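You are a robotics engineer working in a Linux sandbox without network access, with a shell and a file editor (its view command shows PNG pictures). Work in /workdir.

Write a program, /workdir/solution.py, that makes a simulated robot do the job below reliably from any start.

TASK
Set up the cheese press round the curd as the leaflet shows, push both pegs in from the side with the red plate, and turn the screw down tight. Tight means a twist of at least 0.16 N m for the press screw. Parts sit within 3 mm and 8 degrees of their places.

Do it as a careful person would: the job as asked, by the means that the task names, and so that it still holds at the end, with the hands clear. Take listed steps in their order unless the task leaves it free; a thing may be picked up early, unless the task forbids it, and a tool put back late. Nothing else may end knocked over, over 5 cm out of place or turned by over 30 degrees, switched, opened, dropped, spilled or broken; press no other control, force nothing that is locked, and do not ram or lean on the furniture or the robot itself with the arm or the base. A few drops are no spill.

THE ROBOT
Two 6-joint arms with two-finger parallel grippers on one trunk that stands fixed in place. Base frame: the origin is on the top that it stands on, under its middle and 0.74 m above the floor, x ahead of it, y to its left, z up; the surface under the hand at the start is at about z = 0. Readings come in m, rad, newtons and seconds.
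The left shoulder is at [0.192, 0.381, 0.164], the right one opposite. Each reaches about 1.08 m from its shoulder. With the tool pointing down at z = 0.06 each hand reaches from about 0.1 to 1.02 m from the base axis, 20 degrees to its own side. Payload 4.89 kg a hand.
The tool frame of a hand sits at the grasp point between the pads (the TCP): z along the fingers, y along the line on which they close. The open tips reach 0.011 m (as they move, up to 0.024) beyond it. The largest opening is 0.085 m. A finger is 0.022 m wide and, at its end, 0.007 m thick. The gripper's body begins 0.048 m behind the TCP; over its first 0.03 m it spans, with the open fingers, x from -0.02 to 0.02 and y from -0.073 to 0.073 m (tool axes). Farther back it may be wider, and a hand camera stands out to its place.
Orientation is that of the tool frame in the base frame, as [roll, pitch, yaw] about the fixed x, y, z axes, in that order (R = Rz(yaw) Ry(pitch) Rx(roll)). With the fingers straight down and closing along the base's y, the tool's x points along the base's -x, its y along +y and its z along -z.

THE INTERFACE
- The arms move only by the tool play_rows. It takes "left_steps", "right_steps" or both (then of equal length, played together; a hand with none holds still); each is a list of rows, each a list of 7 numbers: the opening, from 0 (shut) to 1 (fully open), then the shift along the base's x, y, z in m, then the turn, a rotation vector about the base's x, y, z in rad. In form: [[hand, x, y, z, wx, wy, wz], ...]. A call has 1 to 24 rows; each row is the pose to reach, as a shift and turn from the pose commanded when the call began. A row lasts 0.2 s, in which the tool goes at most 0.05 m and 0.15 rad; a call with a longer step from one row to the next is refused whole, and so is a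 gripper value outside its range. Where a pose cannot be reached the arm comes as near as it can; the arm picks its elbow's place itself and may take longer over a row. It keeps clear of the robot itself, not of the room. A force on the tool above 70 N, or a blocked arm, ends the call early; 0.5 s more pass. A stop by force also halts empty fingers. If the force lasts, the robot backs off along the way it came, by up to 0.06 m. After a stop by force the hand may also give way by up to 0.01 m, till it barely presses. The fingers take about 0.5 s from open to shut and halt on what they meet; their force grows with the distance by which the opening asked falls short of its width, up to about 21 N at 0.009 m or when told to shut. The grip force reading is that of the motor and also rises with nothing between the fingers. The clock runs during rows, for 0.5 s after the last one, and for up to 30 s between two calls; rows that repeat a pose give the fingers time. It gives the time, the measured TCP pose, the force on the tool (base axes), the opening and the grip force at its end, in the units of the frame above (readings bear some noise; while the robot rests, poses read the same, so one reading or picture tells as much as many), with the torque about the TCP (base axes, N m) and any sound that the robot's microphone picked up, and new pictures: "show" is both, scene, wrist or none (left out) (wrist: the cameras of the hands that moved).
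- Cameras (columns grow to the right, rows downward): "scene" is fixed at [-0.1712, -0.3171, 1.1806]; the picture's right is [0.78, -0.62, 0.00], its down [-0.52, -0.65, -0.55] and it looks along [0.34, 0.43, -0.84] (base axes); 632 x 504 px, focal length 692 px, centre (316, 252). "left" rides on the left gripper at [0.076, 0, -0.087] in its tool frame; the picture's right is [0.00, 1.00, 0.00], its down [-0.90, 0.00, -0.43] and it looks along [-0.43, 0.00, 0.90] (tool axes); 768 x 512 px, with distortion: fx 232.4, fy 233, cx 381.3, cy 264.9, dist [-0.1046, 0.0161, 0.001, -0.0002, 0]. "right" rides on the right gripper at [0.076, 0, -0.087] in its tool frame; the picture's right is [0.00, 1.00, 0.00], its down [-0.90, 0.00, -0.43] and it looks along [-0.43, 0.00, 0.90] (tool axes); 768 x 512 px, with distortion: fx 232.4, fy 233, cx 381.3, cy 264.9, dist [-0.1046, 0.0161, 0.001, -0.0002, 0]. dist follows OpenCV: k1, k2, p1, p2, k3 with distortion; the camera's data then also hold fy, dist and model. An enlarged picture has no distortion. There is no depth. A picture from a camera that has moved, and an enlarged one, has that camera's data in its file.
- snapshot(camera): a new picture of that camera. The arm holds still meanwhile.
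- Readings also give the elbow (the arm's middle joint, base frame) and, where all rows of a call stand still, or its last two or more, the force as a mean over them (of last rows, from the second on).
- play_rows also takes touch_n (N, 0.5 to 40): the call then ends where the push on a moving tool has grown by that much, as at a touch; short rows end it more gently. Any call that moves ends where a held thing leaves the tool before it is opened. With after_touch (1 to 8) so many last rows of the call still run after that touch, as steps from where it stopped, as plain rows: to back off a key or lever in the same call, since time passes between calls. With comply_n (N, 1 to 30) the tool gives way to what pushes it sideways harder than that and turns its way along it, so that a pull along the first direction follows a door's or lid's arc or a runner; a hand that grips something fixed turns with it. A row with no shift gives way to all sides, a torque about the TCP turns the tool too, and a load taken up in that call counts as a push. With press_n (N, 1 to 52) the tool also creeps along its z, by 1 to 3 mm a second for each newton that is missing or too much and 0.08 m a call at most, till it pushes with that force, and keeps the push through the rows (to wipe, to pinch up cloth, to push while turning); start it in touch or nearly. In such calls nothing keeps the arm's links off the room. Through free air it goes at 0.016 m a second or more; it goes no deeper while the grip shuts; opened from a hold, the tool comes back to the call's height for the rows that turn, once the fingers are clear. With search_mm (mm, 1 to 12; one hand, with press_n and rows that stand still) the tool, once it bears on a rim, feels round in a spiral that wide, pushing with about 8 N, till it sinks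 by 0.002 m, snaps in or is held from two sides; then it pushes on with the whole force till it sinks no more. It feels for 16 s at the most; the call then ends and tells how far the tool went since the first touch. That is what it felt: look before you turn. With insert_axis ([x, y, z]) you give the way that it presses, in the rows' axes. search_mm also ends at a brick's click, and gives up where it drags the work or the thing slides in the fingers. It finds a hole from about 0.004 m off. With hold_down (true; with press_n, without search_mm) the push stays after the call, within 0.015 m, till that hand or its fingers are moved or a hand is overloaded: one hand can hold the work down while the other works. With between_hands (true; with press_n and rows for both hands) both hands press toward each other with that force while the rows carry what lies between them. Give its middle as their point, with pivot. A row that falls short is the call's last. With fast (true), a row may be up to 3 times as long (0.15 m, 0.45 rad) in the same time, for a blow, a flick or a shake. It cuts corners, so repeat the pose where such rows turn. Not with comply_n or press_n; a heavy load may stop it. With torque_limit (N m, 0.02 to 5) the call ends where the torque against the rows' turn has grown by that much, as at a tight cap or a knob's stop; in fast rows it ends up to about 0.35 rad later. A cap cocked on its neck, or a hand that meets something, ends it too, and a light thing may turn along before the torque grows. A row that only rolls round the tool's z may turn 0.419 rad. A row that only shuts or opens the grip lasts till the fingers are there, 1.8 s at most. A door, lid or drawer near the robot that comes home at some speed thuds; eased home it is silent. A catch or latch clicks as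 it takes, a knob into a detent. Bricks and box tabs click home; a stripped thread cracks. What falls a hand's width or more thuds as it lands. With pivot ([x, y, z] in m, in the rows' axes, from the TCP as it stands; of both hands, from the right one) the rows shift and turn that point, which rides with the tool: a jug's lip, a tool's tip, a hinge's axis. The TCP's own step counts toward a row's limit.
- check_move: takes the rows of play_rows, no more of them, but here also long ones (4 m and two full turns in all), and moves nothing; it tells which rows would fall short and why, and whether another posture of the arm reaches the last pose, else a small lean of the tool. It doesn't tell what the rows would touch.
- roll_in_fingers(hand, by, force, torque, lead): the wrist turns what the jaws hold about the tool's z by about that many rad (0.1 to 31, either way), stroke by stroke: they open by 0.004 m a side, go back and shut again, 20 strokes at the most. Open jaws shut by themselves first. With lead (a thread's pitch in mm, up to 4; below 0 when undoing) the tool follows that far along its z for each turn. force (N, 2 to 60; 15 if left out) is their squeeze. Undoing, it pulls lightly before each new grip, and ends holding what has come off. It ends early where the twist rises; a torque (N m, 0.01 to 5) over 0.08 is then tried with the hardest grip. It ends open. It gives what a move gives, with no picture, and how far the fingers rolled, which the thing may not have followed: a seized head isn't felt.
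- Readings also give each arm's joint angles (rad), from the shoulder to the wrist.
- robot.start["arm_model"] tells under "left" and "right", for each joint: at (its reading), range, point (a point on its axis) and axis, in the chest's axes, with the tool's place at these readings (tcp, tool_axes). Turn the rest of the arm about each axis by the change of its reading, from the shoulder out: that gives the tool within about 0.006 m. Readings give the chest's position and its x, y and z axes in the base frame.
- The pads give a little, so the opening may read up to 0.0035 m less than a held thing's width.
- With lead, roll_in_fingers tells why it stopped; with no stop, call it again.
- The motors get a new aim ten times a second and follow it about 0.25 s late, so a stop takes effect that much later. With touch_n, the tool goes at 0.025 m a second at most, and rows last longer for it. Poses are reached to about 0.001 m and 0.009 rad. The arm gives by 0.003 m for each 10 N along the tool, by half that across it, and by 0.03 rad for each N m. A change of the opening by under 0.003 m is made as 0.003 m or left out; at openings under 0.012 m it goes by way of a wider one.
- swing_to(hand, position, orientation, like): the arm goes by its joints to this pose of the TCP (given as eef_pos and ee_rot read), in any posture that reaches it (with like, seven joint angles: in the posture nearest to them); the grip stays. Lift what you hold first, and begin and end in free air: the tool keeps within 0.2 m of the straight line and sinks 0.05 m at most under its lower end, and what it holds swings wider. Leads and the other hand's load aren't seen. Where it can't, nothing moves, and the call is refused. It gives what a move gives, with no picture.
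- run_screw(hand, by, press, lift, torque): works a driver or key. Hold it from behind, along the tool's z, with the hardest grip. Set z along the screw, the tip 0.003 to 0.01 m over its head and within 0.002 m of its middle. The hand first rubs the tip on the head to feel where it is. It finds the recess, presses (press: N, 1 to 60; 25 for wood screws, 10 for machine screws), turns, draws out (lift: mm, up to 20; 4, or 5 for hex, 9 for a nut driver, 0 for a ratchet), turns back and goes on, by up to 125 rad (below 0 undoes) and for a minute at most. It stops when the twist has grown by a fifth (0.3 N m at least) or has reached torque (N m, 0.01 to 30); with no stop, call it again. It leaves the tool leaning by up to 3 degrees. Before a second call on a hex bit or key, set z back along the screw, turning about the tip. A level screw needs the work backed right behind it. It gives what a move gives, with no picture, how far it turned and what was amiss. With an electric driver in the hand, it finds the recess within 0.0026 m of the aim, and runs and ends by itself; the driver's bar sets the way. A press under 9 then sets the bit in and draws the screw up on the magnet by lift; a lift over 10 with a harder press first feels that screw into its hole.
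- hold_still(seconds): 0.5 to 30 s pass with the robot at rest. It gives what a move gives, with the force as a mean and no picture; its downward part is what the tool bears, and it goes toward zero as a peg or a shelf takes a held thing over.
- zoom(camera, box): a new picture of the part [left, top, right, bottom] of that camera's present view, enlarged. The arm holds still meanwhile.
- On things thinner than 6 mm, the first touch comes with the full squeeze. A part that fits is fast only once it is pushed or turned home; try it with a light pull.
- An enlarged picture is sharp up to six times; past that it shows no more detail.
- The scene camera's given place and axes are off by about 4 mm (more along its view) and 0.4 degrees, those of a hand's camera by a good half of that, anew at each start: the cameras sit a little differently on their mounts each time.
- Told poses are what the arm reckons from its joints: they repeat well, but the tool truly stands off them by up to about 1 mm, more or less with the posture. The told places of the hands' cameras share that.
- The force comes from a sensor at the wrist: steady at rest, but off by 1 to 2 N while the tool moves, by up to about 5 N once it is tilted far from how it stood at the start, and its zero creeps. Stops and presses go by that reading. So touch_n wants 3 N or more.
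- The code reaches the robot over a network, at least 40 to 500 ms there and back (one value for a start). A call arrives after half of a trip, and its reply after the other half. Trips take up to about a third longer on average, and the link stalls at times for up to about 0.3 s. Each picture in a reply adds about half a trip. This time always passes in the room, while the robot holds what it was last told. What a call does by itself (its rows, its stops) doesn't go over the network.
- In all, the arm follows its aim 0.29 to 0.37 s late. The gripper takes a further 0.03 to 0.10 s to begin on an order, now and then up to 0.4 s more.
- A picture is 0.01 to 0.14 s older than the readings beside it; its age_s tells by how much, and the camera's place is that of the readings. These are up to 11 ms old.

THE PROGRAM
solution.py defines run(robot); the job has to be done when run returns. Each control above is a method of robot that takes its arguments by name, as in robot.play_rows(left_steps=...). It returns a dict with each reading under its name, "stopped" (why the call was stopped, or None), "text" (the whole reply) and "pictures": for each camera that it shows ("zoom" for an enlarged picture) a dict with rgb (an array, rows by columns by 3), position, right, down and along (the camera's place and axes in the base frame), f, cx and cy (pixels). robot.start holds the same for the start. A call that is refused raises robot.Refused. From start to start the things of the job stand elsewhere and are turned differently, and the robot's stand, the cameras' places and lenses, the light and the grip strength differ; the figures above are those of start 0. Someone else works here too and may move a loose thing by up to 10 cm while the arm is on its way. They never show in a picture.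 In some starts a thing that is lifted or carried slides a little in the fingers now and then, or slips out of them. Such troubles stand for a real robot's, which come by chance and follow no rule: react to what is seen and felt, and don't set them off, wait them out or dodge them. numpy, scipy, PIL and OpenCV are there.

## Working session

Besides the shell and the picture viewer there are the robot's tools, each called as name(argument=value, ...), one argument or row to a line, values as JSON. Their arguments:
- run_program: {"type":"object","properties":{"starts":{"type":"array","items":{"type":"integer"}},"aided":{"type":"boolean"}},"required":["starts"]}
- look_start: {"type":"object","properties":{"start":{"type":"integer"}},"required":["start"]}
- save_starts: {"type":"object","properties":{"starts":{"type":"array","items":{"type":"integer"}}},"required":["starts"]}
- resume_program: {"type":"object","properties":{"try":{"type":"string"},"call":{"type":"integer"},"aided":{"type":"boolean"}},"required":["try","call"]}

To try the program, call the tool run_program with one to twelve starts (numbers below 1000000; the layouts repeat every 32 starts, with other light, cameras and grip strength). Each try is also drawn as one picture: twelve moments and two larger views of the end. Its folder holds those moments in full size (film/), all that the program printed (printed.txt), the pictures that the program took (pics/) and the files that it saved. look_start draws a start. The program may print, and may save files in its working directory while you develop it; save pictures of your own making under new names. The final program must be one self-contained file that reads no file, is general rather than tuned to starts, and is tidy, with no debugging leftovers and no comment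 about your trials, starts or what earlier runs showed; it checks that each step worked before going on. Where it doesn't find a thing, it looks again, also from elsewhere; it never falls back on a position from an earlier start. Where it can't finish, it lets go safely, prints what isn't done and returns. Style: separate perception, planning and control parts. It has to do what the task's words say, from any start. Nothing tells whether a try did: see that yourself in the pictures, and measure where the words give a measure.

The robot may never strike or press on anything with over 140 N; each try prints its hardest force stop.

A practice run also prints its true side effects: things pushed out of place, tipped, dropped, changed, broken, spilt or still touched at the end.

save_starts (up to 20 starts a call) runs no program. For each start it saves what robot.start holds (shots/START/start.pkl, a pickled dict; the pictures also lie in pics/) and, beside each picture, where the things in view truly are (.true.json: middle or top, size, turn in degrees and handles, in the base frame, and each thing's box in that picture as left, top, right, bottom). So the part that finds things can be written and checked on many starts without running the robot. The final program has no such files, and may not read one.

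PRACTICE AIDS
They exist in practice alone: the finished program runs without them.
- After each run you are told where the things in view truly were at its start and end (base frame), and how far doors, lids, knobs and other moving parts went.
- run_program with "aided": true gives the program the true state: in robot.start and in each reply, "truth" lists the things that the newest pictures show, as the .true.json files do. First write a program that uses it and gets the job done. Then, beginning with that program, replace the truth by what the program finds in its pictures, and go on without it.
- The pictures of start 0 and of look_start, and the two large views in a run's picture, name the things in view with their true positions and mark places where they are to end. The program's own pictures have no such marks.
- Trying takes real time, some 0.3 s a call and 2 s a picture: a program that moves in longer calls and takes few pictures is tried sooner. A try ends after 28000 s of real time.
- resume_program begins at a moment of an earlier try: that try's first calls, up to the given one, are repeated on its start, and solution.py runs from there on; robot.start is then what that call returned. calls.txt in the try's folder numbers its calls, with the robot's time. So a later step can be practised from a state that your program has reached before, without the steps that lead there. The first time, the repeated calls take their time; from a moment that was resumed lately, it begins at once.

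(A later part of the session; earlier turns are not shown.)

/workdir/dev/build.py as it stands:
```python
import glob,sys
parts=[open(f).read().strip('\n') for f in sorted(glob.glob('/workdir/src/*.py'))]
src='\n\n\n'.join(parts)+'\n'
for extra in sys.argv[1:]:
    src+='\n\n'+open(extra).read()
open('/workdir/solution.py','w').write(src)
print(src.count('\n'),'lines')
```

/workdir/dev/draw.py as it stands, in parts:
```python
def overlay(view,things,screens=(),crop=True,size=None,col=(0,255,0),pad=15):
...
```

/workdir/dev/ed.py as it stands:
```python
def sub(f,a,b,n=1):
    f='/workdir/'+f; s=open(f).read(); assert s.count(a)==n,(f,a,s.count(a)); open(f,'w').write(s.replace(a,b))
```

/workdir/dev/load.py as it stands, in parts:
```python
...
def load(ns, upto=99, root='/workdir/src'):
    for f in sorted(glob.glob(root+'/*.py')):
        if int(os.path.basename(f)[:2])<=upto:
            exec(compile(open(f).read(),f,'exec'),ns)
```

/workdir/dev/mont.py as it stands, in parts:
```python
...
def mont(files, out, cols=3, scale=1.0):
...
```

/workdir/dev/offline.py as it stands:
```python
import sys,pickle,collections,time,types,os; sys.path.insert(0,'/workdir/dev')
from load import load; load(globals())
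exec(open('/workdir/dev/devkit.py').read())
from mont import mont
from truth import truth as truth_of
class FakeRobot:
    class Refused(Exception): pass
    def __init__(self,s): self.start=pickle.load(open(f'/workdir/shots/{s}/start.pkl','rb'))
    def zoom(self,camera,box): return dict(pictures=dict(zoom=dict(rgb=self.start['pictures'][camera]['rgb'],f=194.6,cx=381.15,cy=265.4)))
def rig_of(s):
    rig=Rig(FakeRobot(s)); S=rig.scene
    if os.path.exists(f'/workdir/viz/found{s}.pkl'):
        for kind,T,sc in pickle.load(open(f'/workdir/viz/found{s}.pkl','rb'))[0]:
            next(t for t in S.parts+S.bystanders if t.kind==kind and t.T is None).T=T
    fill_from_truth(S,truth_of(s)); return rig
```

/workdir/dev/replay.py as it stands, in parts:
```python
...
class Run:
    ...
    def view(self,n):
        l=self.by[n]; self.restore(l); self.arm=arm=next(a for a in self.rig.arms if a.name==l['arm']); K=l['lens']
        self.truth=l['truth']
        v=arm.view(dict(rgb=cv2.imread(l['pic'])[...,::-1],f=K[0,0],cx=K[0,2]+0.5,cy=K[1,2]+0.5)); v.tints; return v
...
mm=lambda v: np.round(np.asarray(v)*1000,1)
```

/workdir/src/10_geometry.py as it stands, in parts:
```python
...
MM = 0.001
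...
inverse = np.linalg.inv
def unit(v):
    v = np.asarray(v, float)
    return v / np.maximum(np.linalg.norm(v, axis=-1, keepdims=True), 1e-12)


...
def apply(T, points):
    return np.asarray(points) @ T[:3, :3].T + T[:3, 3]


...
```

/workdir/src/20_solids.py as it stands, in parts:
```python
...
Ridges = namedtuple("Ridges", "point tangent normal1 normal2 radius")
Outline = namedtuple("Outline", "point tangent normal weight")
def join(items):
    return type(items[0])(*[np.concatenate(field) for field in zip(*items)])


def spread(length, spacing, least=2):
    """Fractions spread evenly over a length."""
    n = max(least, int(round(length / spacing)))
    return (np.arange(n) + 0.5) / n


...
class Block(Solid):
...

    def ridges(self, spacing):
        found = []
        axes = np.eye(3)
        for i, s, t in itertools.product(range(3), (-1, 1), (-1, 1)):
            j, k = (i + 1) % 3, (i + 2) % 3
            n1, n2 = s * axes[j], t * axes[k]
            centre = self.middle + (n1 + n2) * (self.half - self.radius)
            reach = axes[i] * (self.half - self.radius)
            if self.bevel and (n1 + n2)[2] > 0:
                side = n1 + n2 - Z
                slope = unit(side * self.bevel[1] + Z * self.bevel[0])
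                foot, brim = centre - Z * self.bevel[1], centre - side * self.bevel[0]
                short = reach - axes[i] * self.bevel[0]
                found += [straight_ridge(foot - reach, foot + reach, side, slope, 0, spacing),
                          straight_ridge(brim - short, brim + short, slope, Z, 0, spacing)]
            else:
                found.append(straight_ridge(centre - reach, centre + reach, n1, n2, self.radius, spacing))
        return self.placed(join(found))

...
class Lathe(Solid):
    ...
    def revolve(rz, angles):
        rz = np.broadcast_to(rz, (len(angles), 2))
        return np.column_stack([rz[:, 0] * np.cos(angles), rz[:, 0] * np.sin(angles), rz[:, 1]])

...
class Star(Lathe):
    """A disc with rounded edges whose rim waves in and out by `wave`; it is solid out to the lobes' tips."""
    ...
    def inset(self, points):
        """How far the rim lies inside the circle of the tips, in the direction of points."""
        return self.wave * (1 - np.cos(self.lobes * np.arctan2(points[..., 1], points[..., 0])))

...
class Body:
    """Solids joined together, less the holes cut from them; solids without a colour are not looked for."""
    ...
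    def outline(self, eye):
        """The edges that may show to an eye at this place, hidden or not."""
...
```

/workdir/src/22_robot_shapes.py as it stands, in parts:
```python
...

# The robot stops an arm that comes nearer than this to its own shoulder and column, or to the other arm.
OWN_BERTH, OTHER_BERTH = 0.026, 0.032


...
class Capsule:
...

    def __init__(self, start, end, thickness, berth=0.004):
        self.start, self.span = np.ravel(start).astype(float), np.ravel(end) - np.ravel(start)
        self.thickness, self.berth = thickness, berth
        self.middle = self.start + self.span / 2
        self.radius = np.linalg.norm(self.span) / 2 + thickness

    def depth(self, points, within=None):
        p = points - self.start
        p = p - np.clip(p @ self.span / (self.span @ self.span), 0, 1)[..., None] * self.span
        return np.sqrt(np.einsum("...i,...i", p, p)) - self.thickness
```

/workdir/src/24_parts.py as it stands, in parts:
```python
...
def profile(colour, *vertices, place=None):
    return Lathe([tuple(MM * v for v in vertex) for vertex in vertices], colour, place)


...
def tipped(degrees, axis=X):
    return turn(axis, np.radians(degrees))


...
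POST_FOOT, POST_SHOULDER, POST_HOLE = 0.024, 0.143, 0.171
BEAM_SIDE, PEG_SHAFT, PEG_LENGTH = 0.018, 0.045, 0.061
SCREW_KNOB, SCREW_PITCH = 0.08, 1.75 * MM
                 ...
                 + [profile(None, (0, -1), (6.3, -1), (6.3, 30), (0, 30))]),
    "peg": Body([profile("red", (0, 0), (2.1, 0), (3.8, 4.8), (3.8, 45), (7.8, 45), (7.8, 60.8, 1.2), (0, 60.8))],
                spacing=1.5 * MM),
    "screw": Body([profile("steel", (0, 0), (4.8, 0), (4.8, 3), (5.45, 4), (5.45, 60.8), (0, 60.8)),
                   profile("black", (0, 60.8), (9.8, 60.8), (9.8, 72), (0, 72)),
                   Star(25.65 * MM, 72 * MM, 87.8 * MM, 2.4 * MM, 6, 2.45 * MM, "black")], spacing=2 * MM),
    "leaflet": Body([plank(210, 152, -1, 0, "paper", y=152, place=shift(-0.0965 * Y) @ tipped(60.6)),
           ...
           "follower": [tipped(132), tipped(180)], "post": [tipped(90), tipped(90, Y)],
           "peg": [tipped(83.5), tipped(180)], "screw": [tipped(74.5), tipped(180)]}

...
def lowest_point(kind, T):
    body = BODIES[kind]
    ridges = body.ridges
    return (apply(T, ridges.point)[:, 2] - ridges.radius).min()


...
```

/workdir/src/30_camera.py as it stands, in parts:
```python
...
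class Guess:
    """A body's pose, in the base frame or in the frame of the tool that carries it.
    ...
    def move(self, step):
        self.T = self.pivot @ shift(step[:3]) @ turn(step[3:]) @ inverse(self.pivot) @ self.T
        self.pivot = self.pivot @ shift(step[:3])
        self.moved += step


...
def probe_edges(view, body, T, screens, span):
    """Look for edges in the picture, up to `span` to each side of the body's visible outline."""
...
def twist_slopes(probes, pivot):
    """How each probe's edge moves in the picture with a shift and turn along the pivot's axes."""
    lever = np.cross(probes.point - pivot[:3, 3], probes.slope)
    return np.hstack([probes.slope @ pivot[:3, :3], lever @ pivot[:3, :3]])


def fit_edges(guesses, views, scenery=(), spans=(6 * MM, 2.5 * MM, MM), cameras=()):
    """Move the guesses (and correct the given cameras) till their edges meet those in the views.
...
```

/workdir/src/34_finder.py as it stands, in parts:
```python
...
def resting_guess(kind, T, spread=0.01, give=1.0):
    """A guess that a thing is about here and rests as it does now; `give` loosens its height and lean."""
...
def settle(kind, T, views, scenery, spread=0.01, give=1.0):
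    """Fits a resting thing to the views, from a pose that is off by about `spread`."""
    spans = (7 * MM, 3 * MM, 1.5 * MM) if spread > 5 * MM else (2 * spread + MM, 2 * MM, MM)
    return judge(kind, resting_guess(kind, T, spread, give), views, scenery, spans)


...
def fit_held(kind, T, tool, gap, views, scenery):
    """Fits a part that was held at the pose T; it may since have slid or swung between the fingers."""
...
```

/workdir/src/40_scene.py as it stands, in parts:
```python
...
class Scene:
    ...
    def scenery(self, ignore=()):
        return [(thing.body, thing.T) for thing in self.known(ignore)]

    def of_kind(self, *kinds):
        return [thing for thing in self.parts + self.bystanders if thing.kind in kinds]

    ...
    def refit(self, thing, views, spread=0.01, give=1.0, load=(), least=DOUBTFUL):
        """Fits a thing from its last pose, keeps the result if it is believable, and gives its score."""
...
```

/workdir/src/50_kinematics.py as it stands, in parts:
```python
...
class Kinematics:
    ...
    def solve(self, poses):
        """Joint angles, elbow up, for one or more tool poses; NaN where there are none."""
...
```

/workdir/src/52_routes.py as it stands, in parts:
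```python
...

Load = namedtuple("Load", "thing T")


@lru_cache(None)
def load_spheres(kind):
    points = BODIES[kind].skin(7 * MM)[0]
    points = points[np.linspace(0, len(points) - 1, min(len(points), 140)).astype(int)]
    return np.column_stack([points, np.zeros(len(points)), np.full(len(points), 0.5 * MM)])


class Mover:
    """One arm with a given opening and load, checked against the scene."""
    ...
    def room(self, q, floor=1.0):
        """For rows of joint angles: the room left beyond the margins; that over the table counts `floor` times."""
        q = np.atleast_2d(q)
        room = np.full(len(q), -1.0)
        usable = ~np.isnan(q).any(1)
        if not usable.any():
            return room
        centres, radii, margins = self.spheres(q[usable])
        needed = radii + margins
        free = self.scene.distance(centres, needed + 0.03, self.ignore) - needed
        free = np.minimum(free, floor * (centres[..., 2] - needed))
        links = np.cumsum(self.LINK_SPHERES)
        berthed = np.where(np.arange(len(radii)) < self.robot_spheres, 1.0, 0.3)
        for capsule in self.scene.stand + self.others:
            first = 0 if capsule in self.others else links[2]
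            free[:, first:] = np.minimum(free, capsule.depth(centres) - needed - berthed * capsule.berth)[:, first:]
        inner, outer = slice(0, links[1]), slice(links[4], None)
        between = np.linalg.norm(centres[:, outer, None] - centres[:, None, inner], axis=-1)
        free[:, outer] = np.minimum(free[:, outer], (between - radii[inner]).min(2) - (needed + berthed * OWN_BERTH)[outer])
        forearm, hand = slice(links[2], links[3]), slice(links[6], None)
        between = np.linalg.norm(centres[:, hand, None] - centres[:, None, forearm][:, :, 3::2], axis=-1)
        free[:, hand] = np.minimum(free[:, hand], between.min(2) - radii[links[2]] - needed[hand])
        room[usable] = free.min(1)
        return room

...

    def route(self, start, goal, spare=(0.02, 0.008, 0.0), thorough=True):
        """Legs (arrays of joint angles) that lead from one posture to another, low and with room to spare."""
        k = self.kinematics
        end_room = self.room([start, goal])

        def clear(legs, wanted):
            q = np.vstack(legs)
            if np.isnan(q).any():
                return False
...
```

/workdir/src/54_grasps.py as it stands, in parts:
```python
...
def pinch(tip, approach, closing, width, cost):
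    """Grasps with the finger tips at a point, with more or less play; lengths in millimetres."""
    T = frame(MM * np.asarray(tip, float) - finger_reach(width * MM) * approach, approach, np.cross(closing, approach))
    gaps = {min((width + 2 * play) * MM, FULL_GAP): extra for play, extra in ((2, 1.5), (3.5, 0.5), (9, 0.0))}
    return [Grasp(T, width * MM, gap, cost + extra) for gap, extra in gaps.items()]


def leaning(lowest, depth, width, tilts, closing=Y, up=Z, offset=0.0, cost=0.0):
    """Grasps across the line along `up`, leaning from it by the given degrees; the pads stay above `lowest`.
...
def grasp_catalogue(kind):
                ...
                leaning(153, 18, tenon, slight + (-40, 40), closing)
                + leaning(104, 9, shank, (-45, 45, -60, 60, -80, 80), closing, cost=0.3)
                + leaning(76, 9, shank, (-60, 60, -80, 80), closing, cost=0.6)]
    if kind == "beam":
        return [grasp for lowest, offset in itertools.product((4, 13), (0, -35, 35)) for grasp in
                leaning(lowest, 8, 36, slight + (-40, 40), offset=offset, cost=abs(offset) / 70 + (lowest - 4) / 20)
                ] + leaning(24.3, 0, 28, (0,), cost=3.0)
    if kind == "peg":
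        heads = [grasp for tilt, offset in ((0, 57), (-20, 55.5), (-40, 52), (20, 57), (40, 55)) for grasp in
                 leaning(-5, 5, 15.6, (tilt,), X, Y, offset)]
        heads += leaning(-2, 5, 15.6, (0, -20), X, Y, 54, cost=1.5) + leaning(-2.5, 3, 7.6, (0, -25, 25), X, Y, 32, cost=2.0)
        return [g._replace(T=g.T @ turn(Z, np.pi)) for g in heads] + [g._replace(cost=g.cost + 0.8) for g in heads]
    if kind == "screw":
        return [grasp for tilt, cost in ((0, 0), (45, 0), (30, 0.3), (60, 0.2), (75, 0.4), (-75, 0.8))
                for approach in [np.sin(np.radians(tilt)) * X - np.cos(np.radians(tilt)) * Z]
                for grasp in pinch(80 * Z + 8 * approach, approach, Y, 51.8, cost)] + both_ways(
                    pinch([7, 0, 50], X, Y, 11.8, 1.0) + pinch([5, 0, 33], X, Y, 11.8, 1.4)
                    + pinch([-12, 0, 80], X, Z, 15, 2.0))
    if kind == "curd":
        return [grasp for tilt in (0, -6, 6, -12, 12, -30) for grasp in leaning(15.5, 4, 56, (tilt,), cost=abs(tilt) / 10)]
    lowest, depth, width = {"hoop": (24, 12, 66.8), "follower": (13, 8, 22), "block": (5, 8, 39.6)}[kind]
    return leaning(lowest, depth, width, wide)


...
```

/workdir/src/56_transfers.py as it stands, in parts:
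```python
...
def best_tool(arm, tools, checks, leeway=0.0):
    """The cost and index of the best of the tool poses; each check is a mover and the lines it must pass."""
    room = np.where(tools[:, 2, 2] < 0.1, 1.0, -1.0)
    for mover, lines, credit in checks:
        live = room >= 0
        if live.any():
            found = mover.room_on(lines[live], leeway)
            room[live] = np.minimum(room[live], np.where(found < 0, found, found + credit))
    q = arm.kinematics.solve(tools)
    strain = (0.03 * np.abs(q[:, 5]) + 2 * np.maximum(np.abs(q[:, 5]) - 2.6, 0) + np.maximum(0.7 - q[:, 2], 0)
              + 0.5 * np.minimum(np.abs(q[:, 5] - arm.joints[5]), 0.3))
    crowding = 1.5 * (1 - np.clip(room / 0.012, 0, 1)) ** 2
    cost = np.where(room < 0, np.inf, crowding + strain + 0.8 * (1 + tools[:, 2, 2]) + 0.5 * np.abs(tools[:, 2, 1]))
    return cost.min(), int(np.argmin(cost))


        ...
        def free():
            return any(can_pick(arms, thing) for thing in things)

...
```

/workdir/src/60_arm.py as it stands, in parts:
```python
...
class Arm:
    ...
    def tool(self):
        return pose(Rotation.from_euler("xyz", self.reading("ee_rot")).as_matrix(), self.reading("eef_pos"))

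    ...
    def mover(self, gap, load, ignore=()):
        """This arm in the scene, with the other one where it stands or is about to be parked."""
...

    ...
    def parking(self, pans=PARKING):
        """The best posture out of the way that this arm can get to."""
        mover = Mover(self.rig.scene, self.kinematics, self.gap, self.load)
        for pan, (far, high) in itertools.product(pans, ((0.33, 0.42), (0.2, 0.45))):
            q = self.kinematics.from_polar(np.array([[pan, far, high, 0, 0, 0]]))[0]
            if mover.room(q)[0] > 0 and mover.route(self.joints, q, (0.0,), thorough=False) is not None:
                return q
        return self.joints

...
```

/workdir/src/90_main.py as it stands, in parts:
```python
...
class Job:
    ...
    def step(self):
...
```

```bash
cd /workdir && cat > dev/shape.py <<'E'
exec(open('/workdir/dev/replay.py').read())
NS=types.SimpleNamespace
def fitshape(mk,d,items,spans=(1.5*MM,MM,MM,0.7*MM),prior=1.0):
    """items: (view, Guess, scenery); shared shape parameters d (mm)"""
    keys=list(d)
    for span in spans:
        body=mk(NS(**d)); bs=[mk(NS(**{**d,k:d[k]+1e-4})) for k in keys]; rows=[]; ps=[]; N=len(items); sup=[]
        for i,(v,g,sc) in enumerate(items):
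            g.body=body; fit_edges([g],[v],sc,(span,)); sup.append(g.support)
            pr=probe_edges(v,body,g.T,v.screens+sc,span)
            if pr is None: continue
            eye=apply(inverse(g.T),v.eye); cols=[]
            for b in bs:
                Q=apply(g.T,b.outline(eye).point); Q=Q[cKDTree(Q).query(pr.point)[1]]
                dp=(Q-pr.point)/1e-4; dp[np.linalg.norm(dp,axis=1)>0.004]=0; cols.append(np.sum(dp*pr.slope,1))
            J=np.zeros((len(pr.point),6*N+len(keys))); J[:,6*i:6*i+6]=twist_slopes(pr,g.pivot); J[:,6*N:]=np.array(cols).T; rows.append(J); ps.append(pr)
        J=np.vstack(rows); pr=join(ps); doubt=np.concatenate([g.doubt for _,g,_ in items]+[[prior]*len(keys)]); step=np.zeros(len(doubt))
        moved=np.concatenate([g.moved for _,g,_ in items]+[[0]*len(keys)])
        for width in np.geomspace(0.6*span,0.2*span,10):
            sg=np.maximum(width*pr.scale,0.9); sh=pr.strength*np.exp(-0.5*((pr.offsets-(J@step)[:,None])/sg[:,None])**2); tot=sh.sum(1)
            tg=(sh*pr.offsets).sum(1)/(tot+1e-12); w=pr.weight*tot/(tot+0.15)/(sg**2+2)
            H=(J.T*w)@J+np.diag(doubt**-2); step=np.linalg.solve(H,J.T@(w*tg)-moved*doubt**-2)
        for i,(v,g,sc) in enumerate(items): g.move(step[6*i:6*i+6])
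        for k,s in zip(keys,step[6*N:]): d[k]+=s
        print(' '.join(f'{k}={d[k]:.2f}' for k in keys),'sup %.3f'%np.mean(sup))
    print('sd',np.round(np.sqrt(np.diag(np.linalg.inv(H)))[6*N:],2))
E
cat > /tmp/c.py <<'E'
exec(open('/workdir/dev/shape.py').read())
items=[]
for name,ns in (('032_start0',(299,301,327,329)),('032_start1',(290,292,326,328)),('032_start14',(303,305,337,339)),('032_start3',(299,301,344,346)),('032_start8',(330,332,358,360,382,384,431,433))):
    R=Run(name)
    for n in ns:
        v=R.view(n); S=R.rig.scene
        p=min([p for p in S.of_kind('peg') if not p.fitted and p.T is not None],key=lambda p:np.linalg.norm(p.middle-R.arm.tool[:3,3])); sc=S.scenery([p])
        s=settle('peg',p.T,[v],sc,0.01,1); g=resting_guess('peg',s.T,0.003,0.7); items.append((v,g,sc))
mk=lambda d: Body([profile("red",(0,0),(d.rt,0),(d.rs,d.zt),(d.rs,d.zh),(d.rh,d.zh),(d.rh,d.zc,1.0),(d.re,d.L),(0,d.L))],spacing=1.5*MM)
fitshape(mk,dict(rt=2.1,rs=3.8,zt=4.8,zh=45,rh=7.8,zc=58,re=6.7,L=60.8),items)
mont([overlay(v,[(g.body,g.T)]) for v,g,sc in items[1::3]],'/workdir/viz/a.png',8,1)
print([float(mm(lowest_point('peg',g.T))) for v,g,sc in items]); print(np.round([np.degrees(np.arccos(g.T[2,2])) for v,g,sc in items],1))
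E
python /tmp/c.py
```

```text
rt=2.32 rs=3.84 zt=4.45 zh=45.29 rh=7.83 zc=58.68 re=6.64 L=61.34 sup 0.955
rt=2.34 rs=3.83 zt=4.49 zh=45.28 rh=7.82 zc=58.28 re=6.61 L=61.33 sup 0.956
rt=2.34 rs=3.83 zt=4.49 zh=45.27 rh=7.82 zc=58.70 re=6.62 L=61.33 sup 0.957
rt=2.35 rs=3.82 zt=4.55 zh=45.27 rh=7.82 zc=58.36 re=6.61 L=61.33 sup 0.957
sd [0.05 0.01 0.08 0.07 0.01 0.13 0.02 0.08]
[0.7, 1.1, 0.1, 0.2, 0.5, 0.8, -0.1, 0.2, -0.1, 0.2, -0.3, -0.1, 0.0, 0.3, -0.3, -0.2, -0.6, 0.3, -0.3, -0.1, -0.3, -0.4, 0.3, 0.2]
[83.8 83.8 83.6 83.7 83.7 83.8 83.7 83.6 83.6 83.6 83.5 83.6 83.8 83.8
 83.4 83.5 83.7 83.7 83.7 83.6 83.4 83.5 83.7 83.6]
```

View /workdir/viz/a.png

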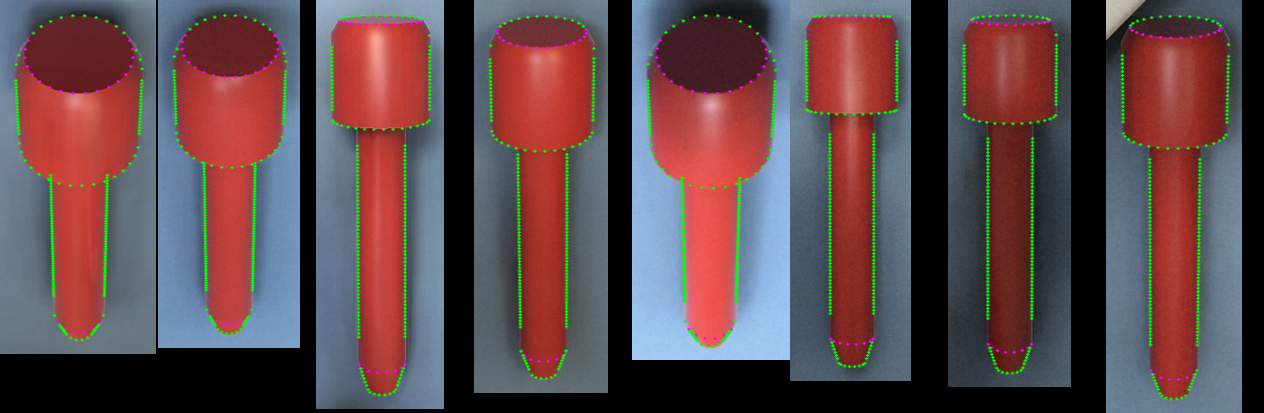

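```bash
cd /workdir && python - <<'E'
exec(open('dev/ed.py').read())
sub('src/24_parts.py','''    "peg": Body([profile("red", (0, 0), (2.1, 0), (3.8, 4.8), (3.8, 45), (7.8, 45), (7.8, 60.8, 1.2), (0, 60.8))],
                spacing=1.5 * MM),''','''    "peg": Body([profile("red", (0, 0), (2.35, 0), (3.82, 4.5), (3.82, 45.2), (7.82, 45.2), (7.82, 58.4, 1), (6.6, 61.2),
                         (0, 61.2))], spacing=1.5 * MM),''')
sub('src/24_parts.py','0.018, 0.045, 0.061','0.018, 0.0452, 0.0612')
sub('src/24_parts.py','tipped(83.5)','tipped(83.7)')
E
python dev/build.py; grep -a "refit screw\|held screw" runs/032_start{0,1,14,3}/log.txt | grep -a " v1 \|held" | sed 's/runs.032_//; s/.log.txt:/ /; s/ [0-9]*s c[0-9]*\] *//; s/ d\[.*e\[/ e[/' | tr '\n' ';'; cat > /tmp/c.py <<'E'
exec(open('/workdir/dev/shape.py').read())
ims=[]
R=Run('032_start8')
for n in (504,506,553,559,563,576):
    v=R.view(n); S=R.rig.scene; p=S.of_kind('screw')[0]
    if p.held: T=fit_held('screw',R.arm.tool@R.arm.load.T,R.arm.tool,R.arm.gap,[v],S.scenery()).T
    else: S.refit(p,[v]); T=p.T
    print(n,R.err('screw',T)); ims.append(overlay(v,[(p.body,T)]))
mont(ims,'/workdir/viz/a.png',3,1)
E
python /tmp/c.py
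```

```text
2744 lines
start0 [363refit screw 0.74 v1 e[ 0.4 -0.4  0.7];start0 [366refit screw 0.73 v1 e[-0.5  0.3  0.1];start0 [373held screw 0.83 e[-1.  -1.2  0.1];start0 [376held screw 0.78 e[-0.1  1.3 -1. ];start0 [379held screw 0.76 e[-0.2  0.4 -1.3];start0 [386refit screw 0.71 v1 e[ 0.2  0.7 -1.1];start1 [352refit screw 0.83 v1 e[ 0.2 -0.6  1. ];start1 [354refit screw 0.78 v1 e[-0.2 -0.7  1.6];start1 [360held screw 0.84 e[-0.4 -1.1  1.4];start1 [363held screw 0.80 e[-0.5 -0.9 -0.2];start1 [367held screw 0.80 e[-0.2 -0.7 -1. ];start1 [375refit screw 0.80 v1 e[-0.7 -1.7  0.1];start14 [365refit screw 0.69 v1 e[ 0.9 -0.4  1.2];start14 [368refit screw 0.70 v1 e[ 0.6 -0.5 -0.1];start14 [375held screw 0.86 e[ 1.  -0.4  2.4];start14 [379held screw 0.76 e[ 0.2  0.8 -0.1];start14 [382held screw 0.75 e[0.1 2.1 0.4];start14 [389refit screw 0.70 v1 e[-0.7  1.1  0. ];start3 [372refit screw 0.65 v1 e[ 0.6  0.2 -1.1];start3 [375refit screw 0.73 v1 e[ 0.4  0.5 -1.4];start3 [382held screw 0.82 e[ 0.3 -0.5  1.4];start3 [386held screw 0.76 e[-0.2 -0.3 -0.6];start3 [389held screw 0.77 e[-0.1  0.8  0.1];start3 [395refit screw 0.69 v1 e[-0.4  1.  -0.1];504 [-0.9 -0.6  0.6]
506 [-1.3  0.7  1.4]
553 [-1.   0.5  2.7]
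559 [-2.5  0.2  4.3]
563 [ 1.1  6.3 -0.3]
576 [ 0.7  2.4 -0. ]
```

View /workdir/viz/a.png

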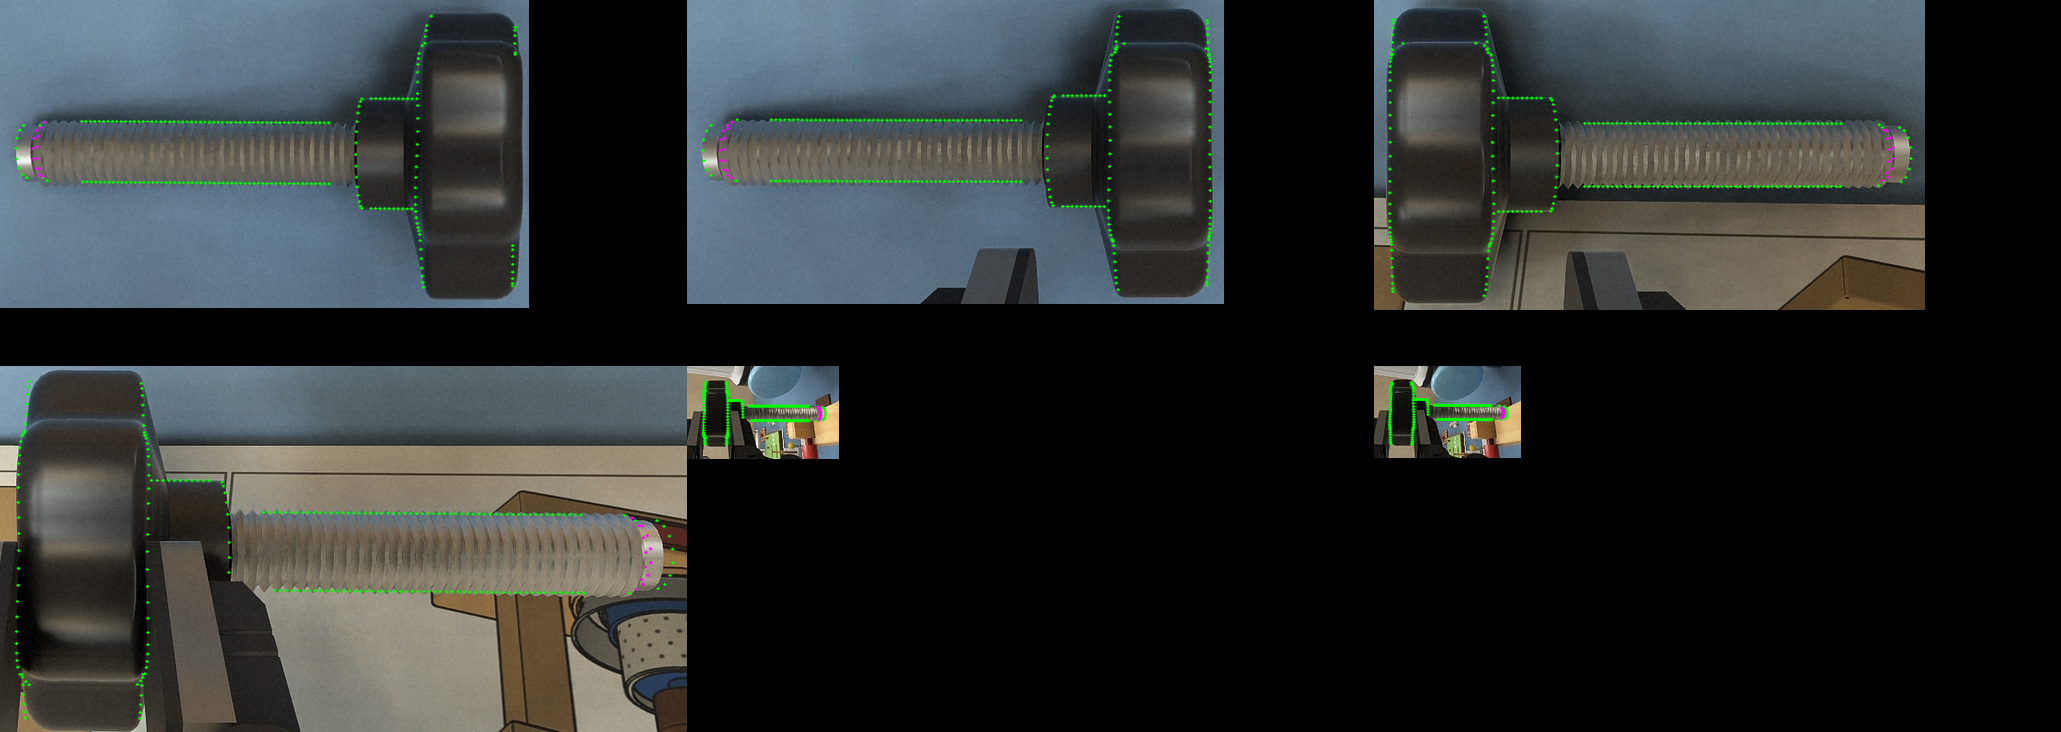

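```bash
cd /workdir && python - <<'E'
exec(open('dev/ed.py').read())
sub('src/20_solids.py','''    def ridges(self, spacing):
        r = super().ridges(spacing)
        out = unit(r.point * [1, 1, 0])
        rim = r.point + (r.radius - self.inset(r.point))[:, None] * out
        slope = -self.wave * self.lobes * np.sin(self.lobes * np.arctan2(out[:, 1], out[:, 0]))
        tangent = unit(r.tangent * np.hypot(rim[:, :1], rim[:, 1:2]) + slope[:, None] * out)
        side = np.cross(tangent, Z)
        normals = [np.where(np.abs(n[:, 2:]) > 0.5, n, side) for n in (r.normal1, r.normal2)]
        return Ridges(rim - r.radius[:, None] * side, tangent, *normals, r.radius)

    def limbs(self, eye, spacing):
        return []
''','''    def rim(self, angles):
        """Points of the rim at z = 0, and its outward normals there."""
        out = self.revolve((1, 0), angles)
        radius = (self.high[0] - self.inset(out))[:, None]
        return radius * out, unit(radius * out + self.wave * self.lobes * np.sin(self.lobes * angles)[:, None] * np.cross(Z, out))

    def ridges(self, spacing):
        r = super().ridges(spacing)
        rim, side = self.rim(np.arctan2(r.point[:, 1], r.point[:, 0]))
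        normals = [np.where(np.abs(n[:, 2:]) > 0.5, n, side) for n in (r.normal1, r.normal2)]
        return Ridges(rim + r.point * Z - r.radius[:, None] * side, np.cross(Z, side), *normals, r.radius)

    def limbs(self, eye, spacing):
        rim, side = self.rim(2 * np.pi * spread(360, 1))
        facing = np.sum(side * (eye - rim), 1) > 0
        low, high = self.low[2] + self.rounding.max(), self.high[2] - self.rounding.max()
        rise = (low + (high - low) * spread(high - low, spacing / 2))[:, None] * Z
        return [Outline(rim[i] + rise, Z + 0 * rise, side[i] + 0 * rise, np.ones(len(rise)))
                for i in np.flatnonzero((facing != np.roll(facing, 1)) & (self.inset(rim) < self.wave))]
''')
E
python dev/build.py; cat > /tmp/c.py <<'E'
exec(open('/workdir/dev/shape.py').read())
items=[]; Rs=[]
for name,ns in (('032_start0',(363,366,373)),('032_start1',(352,354,360)),('032_start14',(365,368,375)),('032_start3',(372,375,382)),('032_start8',(504,506,551,553))):
    R=Run(name)
    for n in ns:
        v=R.view(n); S=R.rig.scene; p=S.of_kind('screw')[0]; sc=S.scenery([p])
        if p.held:
            T=fit_held('screw',R.arm.tool@R.arm.load.T,R.arm.tool,R.arm.gap,[v],sc).T; g=Guess(p.body,T,[2*MM,0.3*MM,MM,0.008,0.04,0.02],R.arm.tool)
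        else: S.refit(p,[v]); g=resting_guess('screw',p.T,0.003,1)
        items.append((v,g,sc)); Rs.append([np.array(t['centre']) for t in R.truth if t['name']=='press screw'][0])
mk=lambda d: Body([profile("steel",(0,0),(d.rt,0),(d.rt,d.zt),(d.rs,d.zt+1),(d.rs,d.zh),(0,d.zh)),
   profile("black",(0,d.zh),(d.rh,d.zh),(d.rh,d.zc),(20,d.zk),(0,d.zk)),Star(d.R*MM,d.zk*MM,d.L*MM,d.ro*MM,6,d.w*MM,"black")],spacing=2*MM)
fitshape(mk,dict(rt=4.8,zt=3,rs=5.45,zh=60.8,rh=9.8,zc=69,zk=72,R=25.65,L=87.8,ro=2.4,w=2.45),items,spans=(2*MM,1.5*MM,MM,MM,MM,0.7*MM))
mont([overlay(v,[(g.body,g.T)]) for v,g,sc in [items[i] for i in (1,2,7,11,13,15)]],'/workdir/viz/a.png',6,0.7)
for (v,g,sc),c in zip(items,Rs): print(mm(apply(g.T,g.body.middle)-c),round(np.degrees(np.arccos(g.T[2,2])),1),round(g.support,2),end='; ')
E
python /tmp/c.py
```

```text
2751 lines
rt=4.68 zt=2.39 rs=5.47 zh=60.63 rh=9.71 zc=68.91 zk=72.21 R=25.51 L=88.17 ro=3.34 w=2.22 sup 0.843
rt=4.76 zt=2.37 rs=5.57 zh=60.51 rh=9.72 zc=68.54 zk=71.97 R=25.54 L=88.13 ro=3.74 w=2.19 sup 0.860
rt=4.80 zt=2.39 rs=5.67 zh=60.50 rh=9.72 zc=68.47 zk=71.94 R=25.57 L=88.10 ro=3.98 w=2.16 sup 0.866
rt=4.80 zt=2.38 rs=5.70 zh=60.51 rh=9.72 zc=68.48 zk=71.92 R=25.55 L=88.09 ro=4.00 w=2.16 sup 0.861
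rt=4.83 zt=2.38 rs=5.72 zh=60.51 rh=9.72 zc=68.47 zk=71.91 R=25.55 L=88.09 ro=4.04 w=2.16 sup 0.861
rt=4.84 zt=2.40 rs=5.75 zh=60.52 rh=9.70 zc=68.46 zk=71.94 R=25.55 L=88.08 ro=4.02 w=2.13 sup 0.860
sd [0.08 0.07 0.01 0.07 0.03 0.07 0.06 0.04 0.08 0.13 0.07]
[-0.4  0.3  1. ] 75.1 0.83; [-0.3  0.2  0.6] 75.2 0.87; [-0.8 -0.9 -0.4] 75.8 0.83; [ 0.5 -0.7  0.8] 75.5 0.94; [ 0.4 -0.6  0.6] 74.9 0.93; [ 0.2 -0.6  0.3] 76.3 0.91; [ 0.3 -0.5  0.3] 75.3 0.71; [0.3 0.5 0.4] 75.1 0.68; [ 0.8 -0.4  0.8] 75.8 0.96; [-0.2  0.8 -0.3] 75.2 0.71; [ 0.  -0.2  0.3] 75.7 0.75; [ 0.2 -0.4  0.3] 75.8 0.96; [-0.6 -0.2  1.4] 75.5 0.88; [-1.1  0.5  1.3] 75.0 0.91; [-0.7  0.4  2. ] 75.6 0.95; [-0.7  0.6  1.7] 74.4 0.94; 
```

View /workdir/viz/a.png

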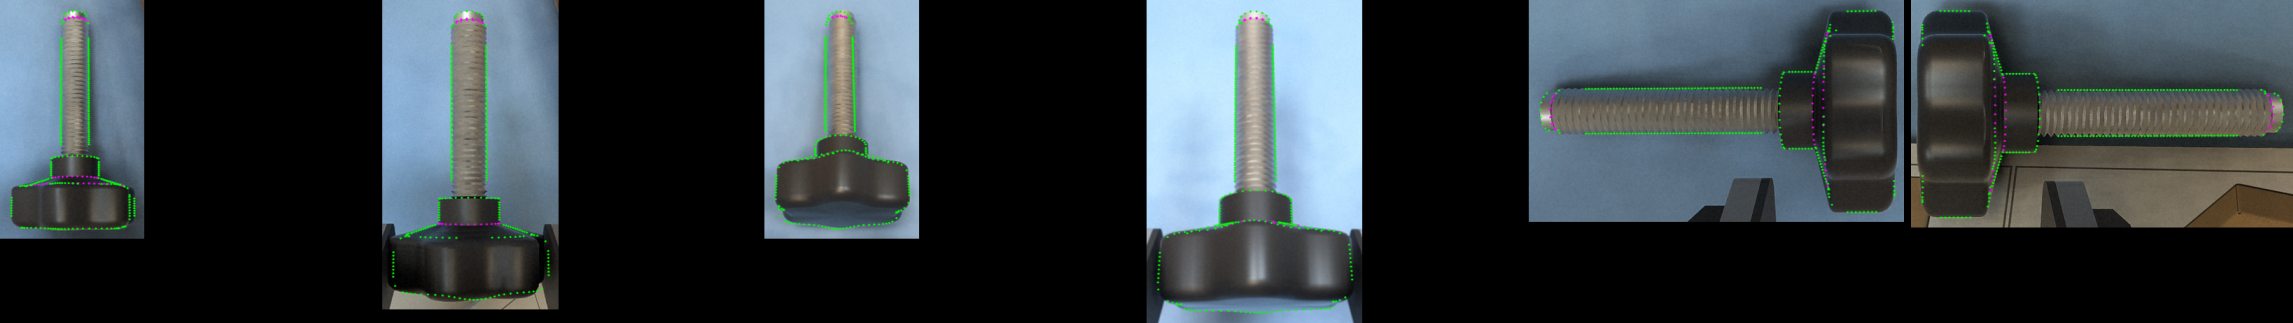

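```bash
cd /workdir && python - <<'E'
exec(open('dev/ed.py').read())
sub('src/24_parts.py','''    "screw": Body([profile("steel", (0, 0), (4.8, 0), (4.8, 3), (5.45, 4), (5.45, 60.8), (0, 60.8)),
                   profile("black", (0, 60.8), (9.8, 60.8), (9.8, 72), (0, 72)),
                   Star(25.65 * MM, 72 * MM, 87.8 * MM, 2.4 * MM, 6, 2.45 * MM, "black")], spacing=2 * MM),''',
'''    "screw": Body([profile("steel", (0, 0), (4.85, 0), (4.85, 2.4), (5.75, 3.4), (5.75, 60.5), (0, 60.5)),
                   profile("black", (0, 60.5), (9.7, 60.5), (9.7, 68.5), (20, 71.9), (0, 71.9)),
                   Star(25.55 * MM, 71.9 * MM, 88.1 * MM, 4 * MM, 6, 2.15 * MM, "black")], spacing=2 * MM),''')
sub('src/24_parts.py','tipped(74.5)','tipped(75.3)')
sub('src/54_grasps.py','pinch([-12, 0, 80], X, Z, 15, 2.0)','pinch([-12, 0, 79.6], X, Z, 17, 2.0)')
# --- more ways to take a peg
sub('src/54_grasps.py','''((0, 57), (-20, 55.5), (-40, 52), (20, 57), (40, 55)) for grasp in
                 leaning(-5, 5, 15.6, (tilt,), X, Y, offset)]
        heads += leaning(-2, 5, 15.6, (0, -20), X, Y, 54, cost=1.5) + leaning(-2.5, 3, 7.6, (0, -25, 25), X, Y, 32, cost=2.0)
''','''((0, 57), (-20, 55.5), (-40, 52), (20, 57), (40, 55)) for grasp in
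                 leaning(-5, 5, 15.6, (tilt,), X, Y, offset)]
        heads += leaning(-2, 5, 15.6, (0, -20), X, Y, 54, cost=1.5)
        heads += [grasp for offset in (30, 19) for grasp in leaning(-2.5, 3, 7.6, (0, -25, 25, -45, 45), X, Y, offset, cost=2.0)]
''')
# --- soft berth
sub('src/22_robot_shapes.py','''# The robot stops an arm that comes nearer than this to its own shoulder and column, or to the other arm.
OWN_BERTH, OTHER_BERTH = 0.026, 0.032
''','''# The robot may stop an arm that comes nearer than this to its own shoulder and column, or to the other arm.
OWN_BERTH, OTHER_BERTH, LEAST_BERTH = 0.028, 0.034, 0.008
''')
sub('src/22_robot_shapes.py','berth=0.004','berth=LEAST_BERTH')
sub('src/52_routes.py','''Load = namedtuple("Load", "thing T")
''','''Load = namedtuple("Load", "thing T")

# With less room than this, a pose or route is a last resort.
SCANT = 0.003


def within_berth(free, berth):
    """The room beside a part of the robot; all the berth counts as scant room, for the arm may well be let in there."""
    over, band = free - LEAST_BERTH + SCANT, berth - LEAST_BERTH + SCANT
    return over - np.clip(over, 0, band) * (1 - SCANT / band)
''')
sub('src/52_routes.py','''        berthed = np.where(np.arange(len(radii)) < self.robot_spheres, 1.0, 0.3)
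        for capsule in self.scene.stand + self.others:
            first = 0 if capsule in self.others else links[2]
            free[:, first:] = np.minimum(free, capsule.depth(centres) - needed - berthed * capsule.berth)[:, first:]
        inner, outer = slice(0, links[1]), slice(links[4], None)
        between = np.linalg.norm(centres[:, outer, None] - centres[:, None, inner], axis=-1)
        free[:, outer] = np.minimum(free[:, outer], (between - radii[inner]).min(2) - (needed + berthed * OWN_BERTH)[outer])
''','''        robot = np.arange(len(radii)) < self.robot_spheres

        def beside(spheres, gaps, berth):
            free[:, spheres] = np.minimum(free[:, spheres], within_berth(
                gaps - needed[spheres], np.where(robot[spheres], berth, LEAST_BERTH)))

        for capsule in self.scene.stand + self.others:
            spheres = slice(0 if capsule in self.others else links[2], None)
            beside(spheres, capsule.depth(centres[:, spheres]), capsule.berth)
        inner, outer = slice(0, links[1]), slice(links[4], None)
        beside(outer, (np.linalg.norm(centres[:, outer, None] - centres[:, None, inner], axis=-1) - radii[inner]).min(2), OWN_BERTH)
''')
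sub('src/52_routes.py','spare=(0.02, 0.008, 0.0)','spare=(0.02, 0.009, SCANT, 0.0)')
sub('src/60_arm.py','''mover.room(q)[0] > 0 and mover.route(self.joints, q, (0.0,), thorough=False)''','''mover.room(q)[0] > SCANT and mover.route(self.joints, q, (SCANT,), thorough=False)''')
sub('src/56_transfers.py','''    crowding = 1.5 * (1 - np.clip(room / 0.012, 0, 1)) ** 2
    cost = np.where(room < 0, np.inf, crowding + strain + 0.8 * (1 + tools[:, 2, 2]) + 0.5 * np.abs(tools[:, 2, 1]))
''','''    crowding = 1.5 * (1 - np.clip(room / 0.012, 0, 1)) ** 2 + 1.5 * np.maximum(1 - room / SCANT, 0)
    for barred in arm.barred:
        room[np.linalg.norm((tools - barred) * [0.1, 0.1, 0.1, 1], axis=(1, 2)) < 0.015] = -1
    cost = np.where(room < 0, np.inf, crowding + strain + 0.8 * (1 + tools[:, 2, 2]) + 0.5 * np.abs(tools[:, 2, 1]))
''')
E
grep -n "spin" src/*.py | grep -v "^src/34"
```

```text
src/80_skills.py:102:def tool_for(arm, place, spin, back):
src/80_skills.py:104:    return shift(-back * place.way) @ place.T @ spin @ inverse(arm.load.T)
src/80_skills.py:110:        cost, spin = best_place(arm, arm.load, arm.gap, place)
src/80_skills.py:113:        arm.move_to(tool_for(arm, place, spin, place.entry + HOVER), carrying_speed(arm))
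src/80_skills.py:115:        if close_to(tool_for(arm, place, spin, place.entry + HOVER), arm.aim, 8 * MM, 0.08):
src/80_skills.py:116:            return place, spin
src/80_skills.py:120:def push_in(arm, place, spin, aside):
src/80_skills.py:123:    arm.go(shift(aside) @ tool_for(arm, place, spin, place.entry - 2 * MM), 0.2)
src/80_skills.py:125:        arm.go(tool_for(arm, place, spin, 0.7 * MM), 0.08)
src/80_skills.py:128:        arm.go(shift(aside) @ tool_for(arm, place, spin, -beyond), 0.05, touch_n=force)
src/80_skills.py:134:def let_go(arm, spin=np.eye(4)):
src/80_skills.py:137:    thing.T, thing.held, arm.load = arm.tool @ held @ inverse(spin), False, None
src/80_skills.py:147:        place, spin = hover(arm, place)
src/80_skills.py:149:        arm.go(tool_for(arm, place, spin, place.entry), 0.3)
src/80_skills.py:151:        if close_to(tool_for(arm, place, spin, place.entry), arm.aim, 4 * MM, 0.05):
src/80_skills.py:153:            if push_in(arm, place, spin, aside) < (FITS[thing.kind].slack * MM if place.side is not None else 0.01):
src/80_skills.py:158:    let_go(arm, np.eye(4) if thing.kind == "screw" else spin)
src/80_skills.py:168:        cost, spin = best_place(arm, arm.load, arm.gap, place)
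src/80_skills.py:169:        if np.isfinite(cost) and arm.travel(tool_for(arm, place, spin, place.entry + HOVER), carrying_speed(arm)):
```

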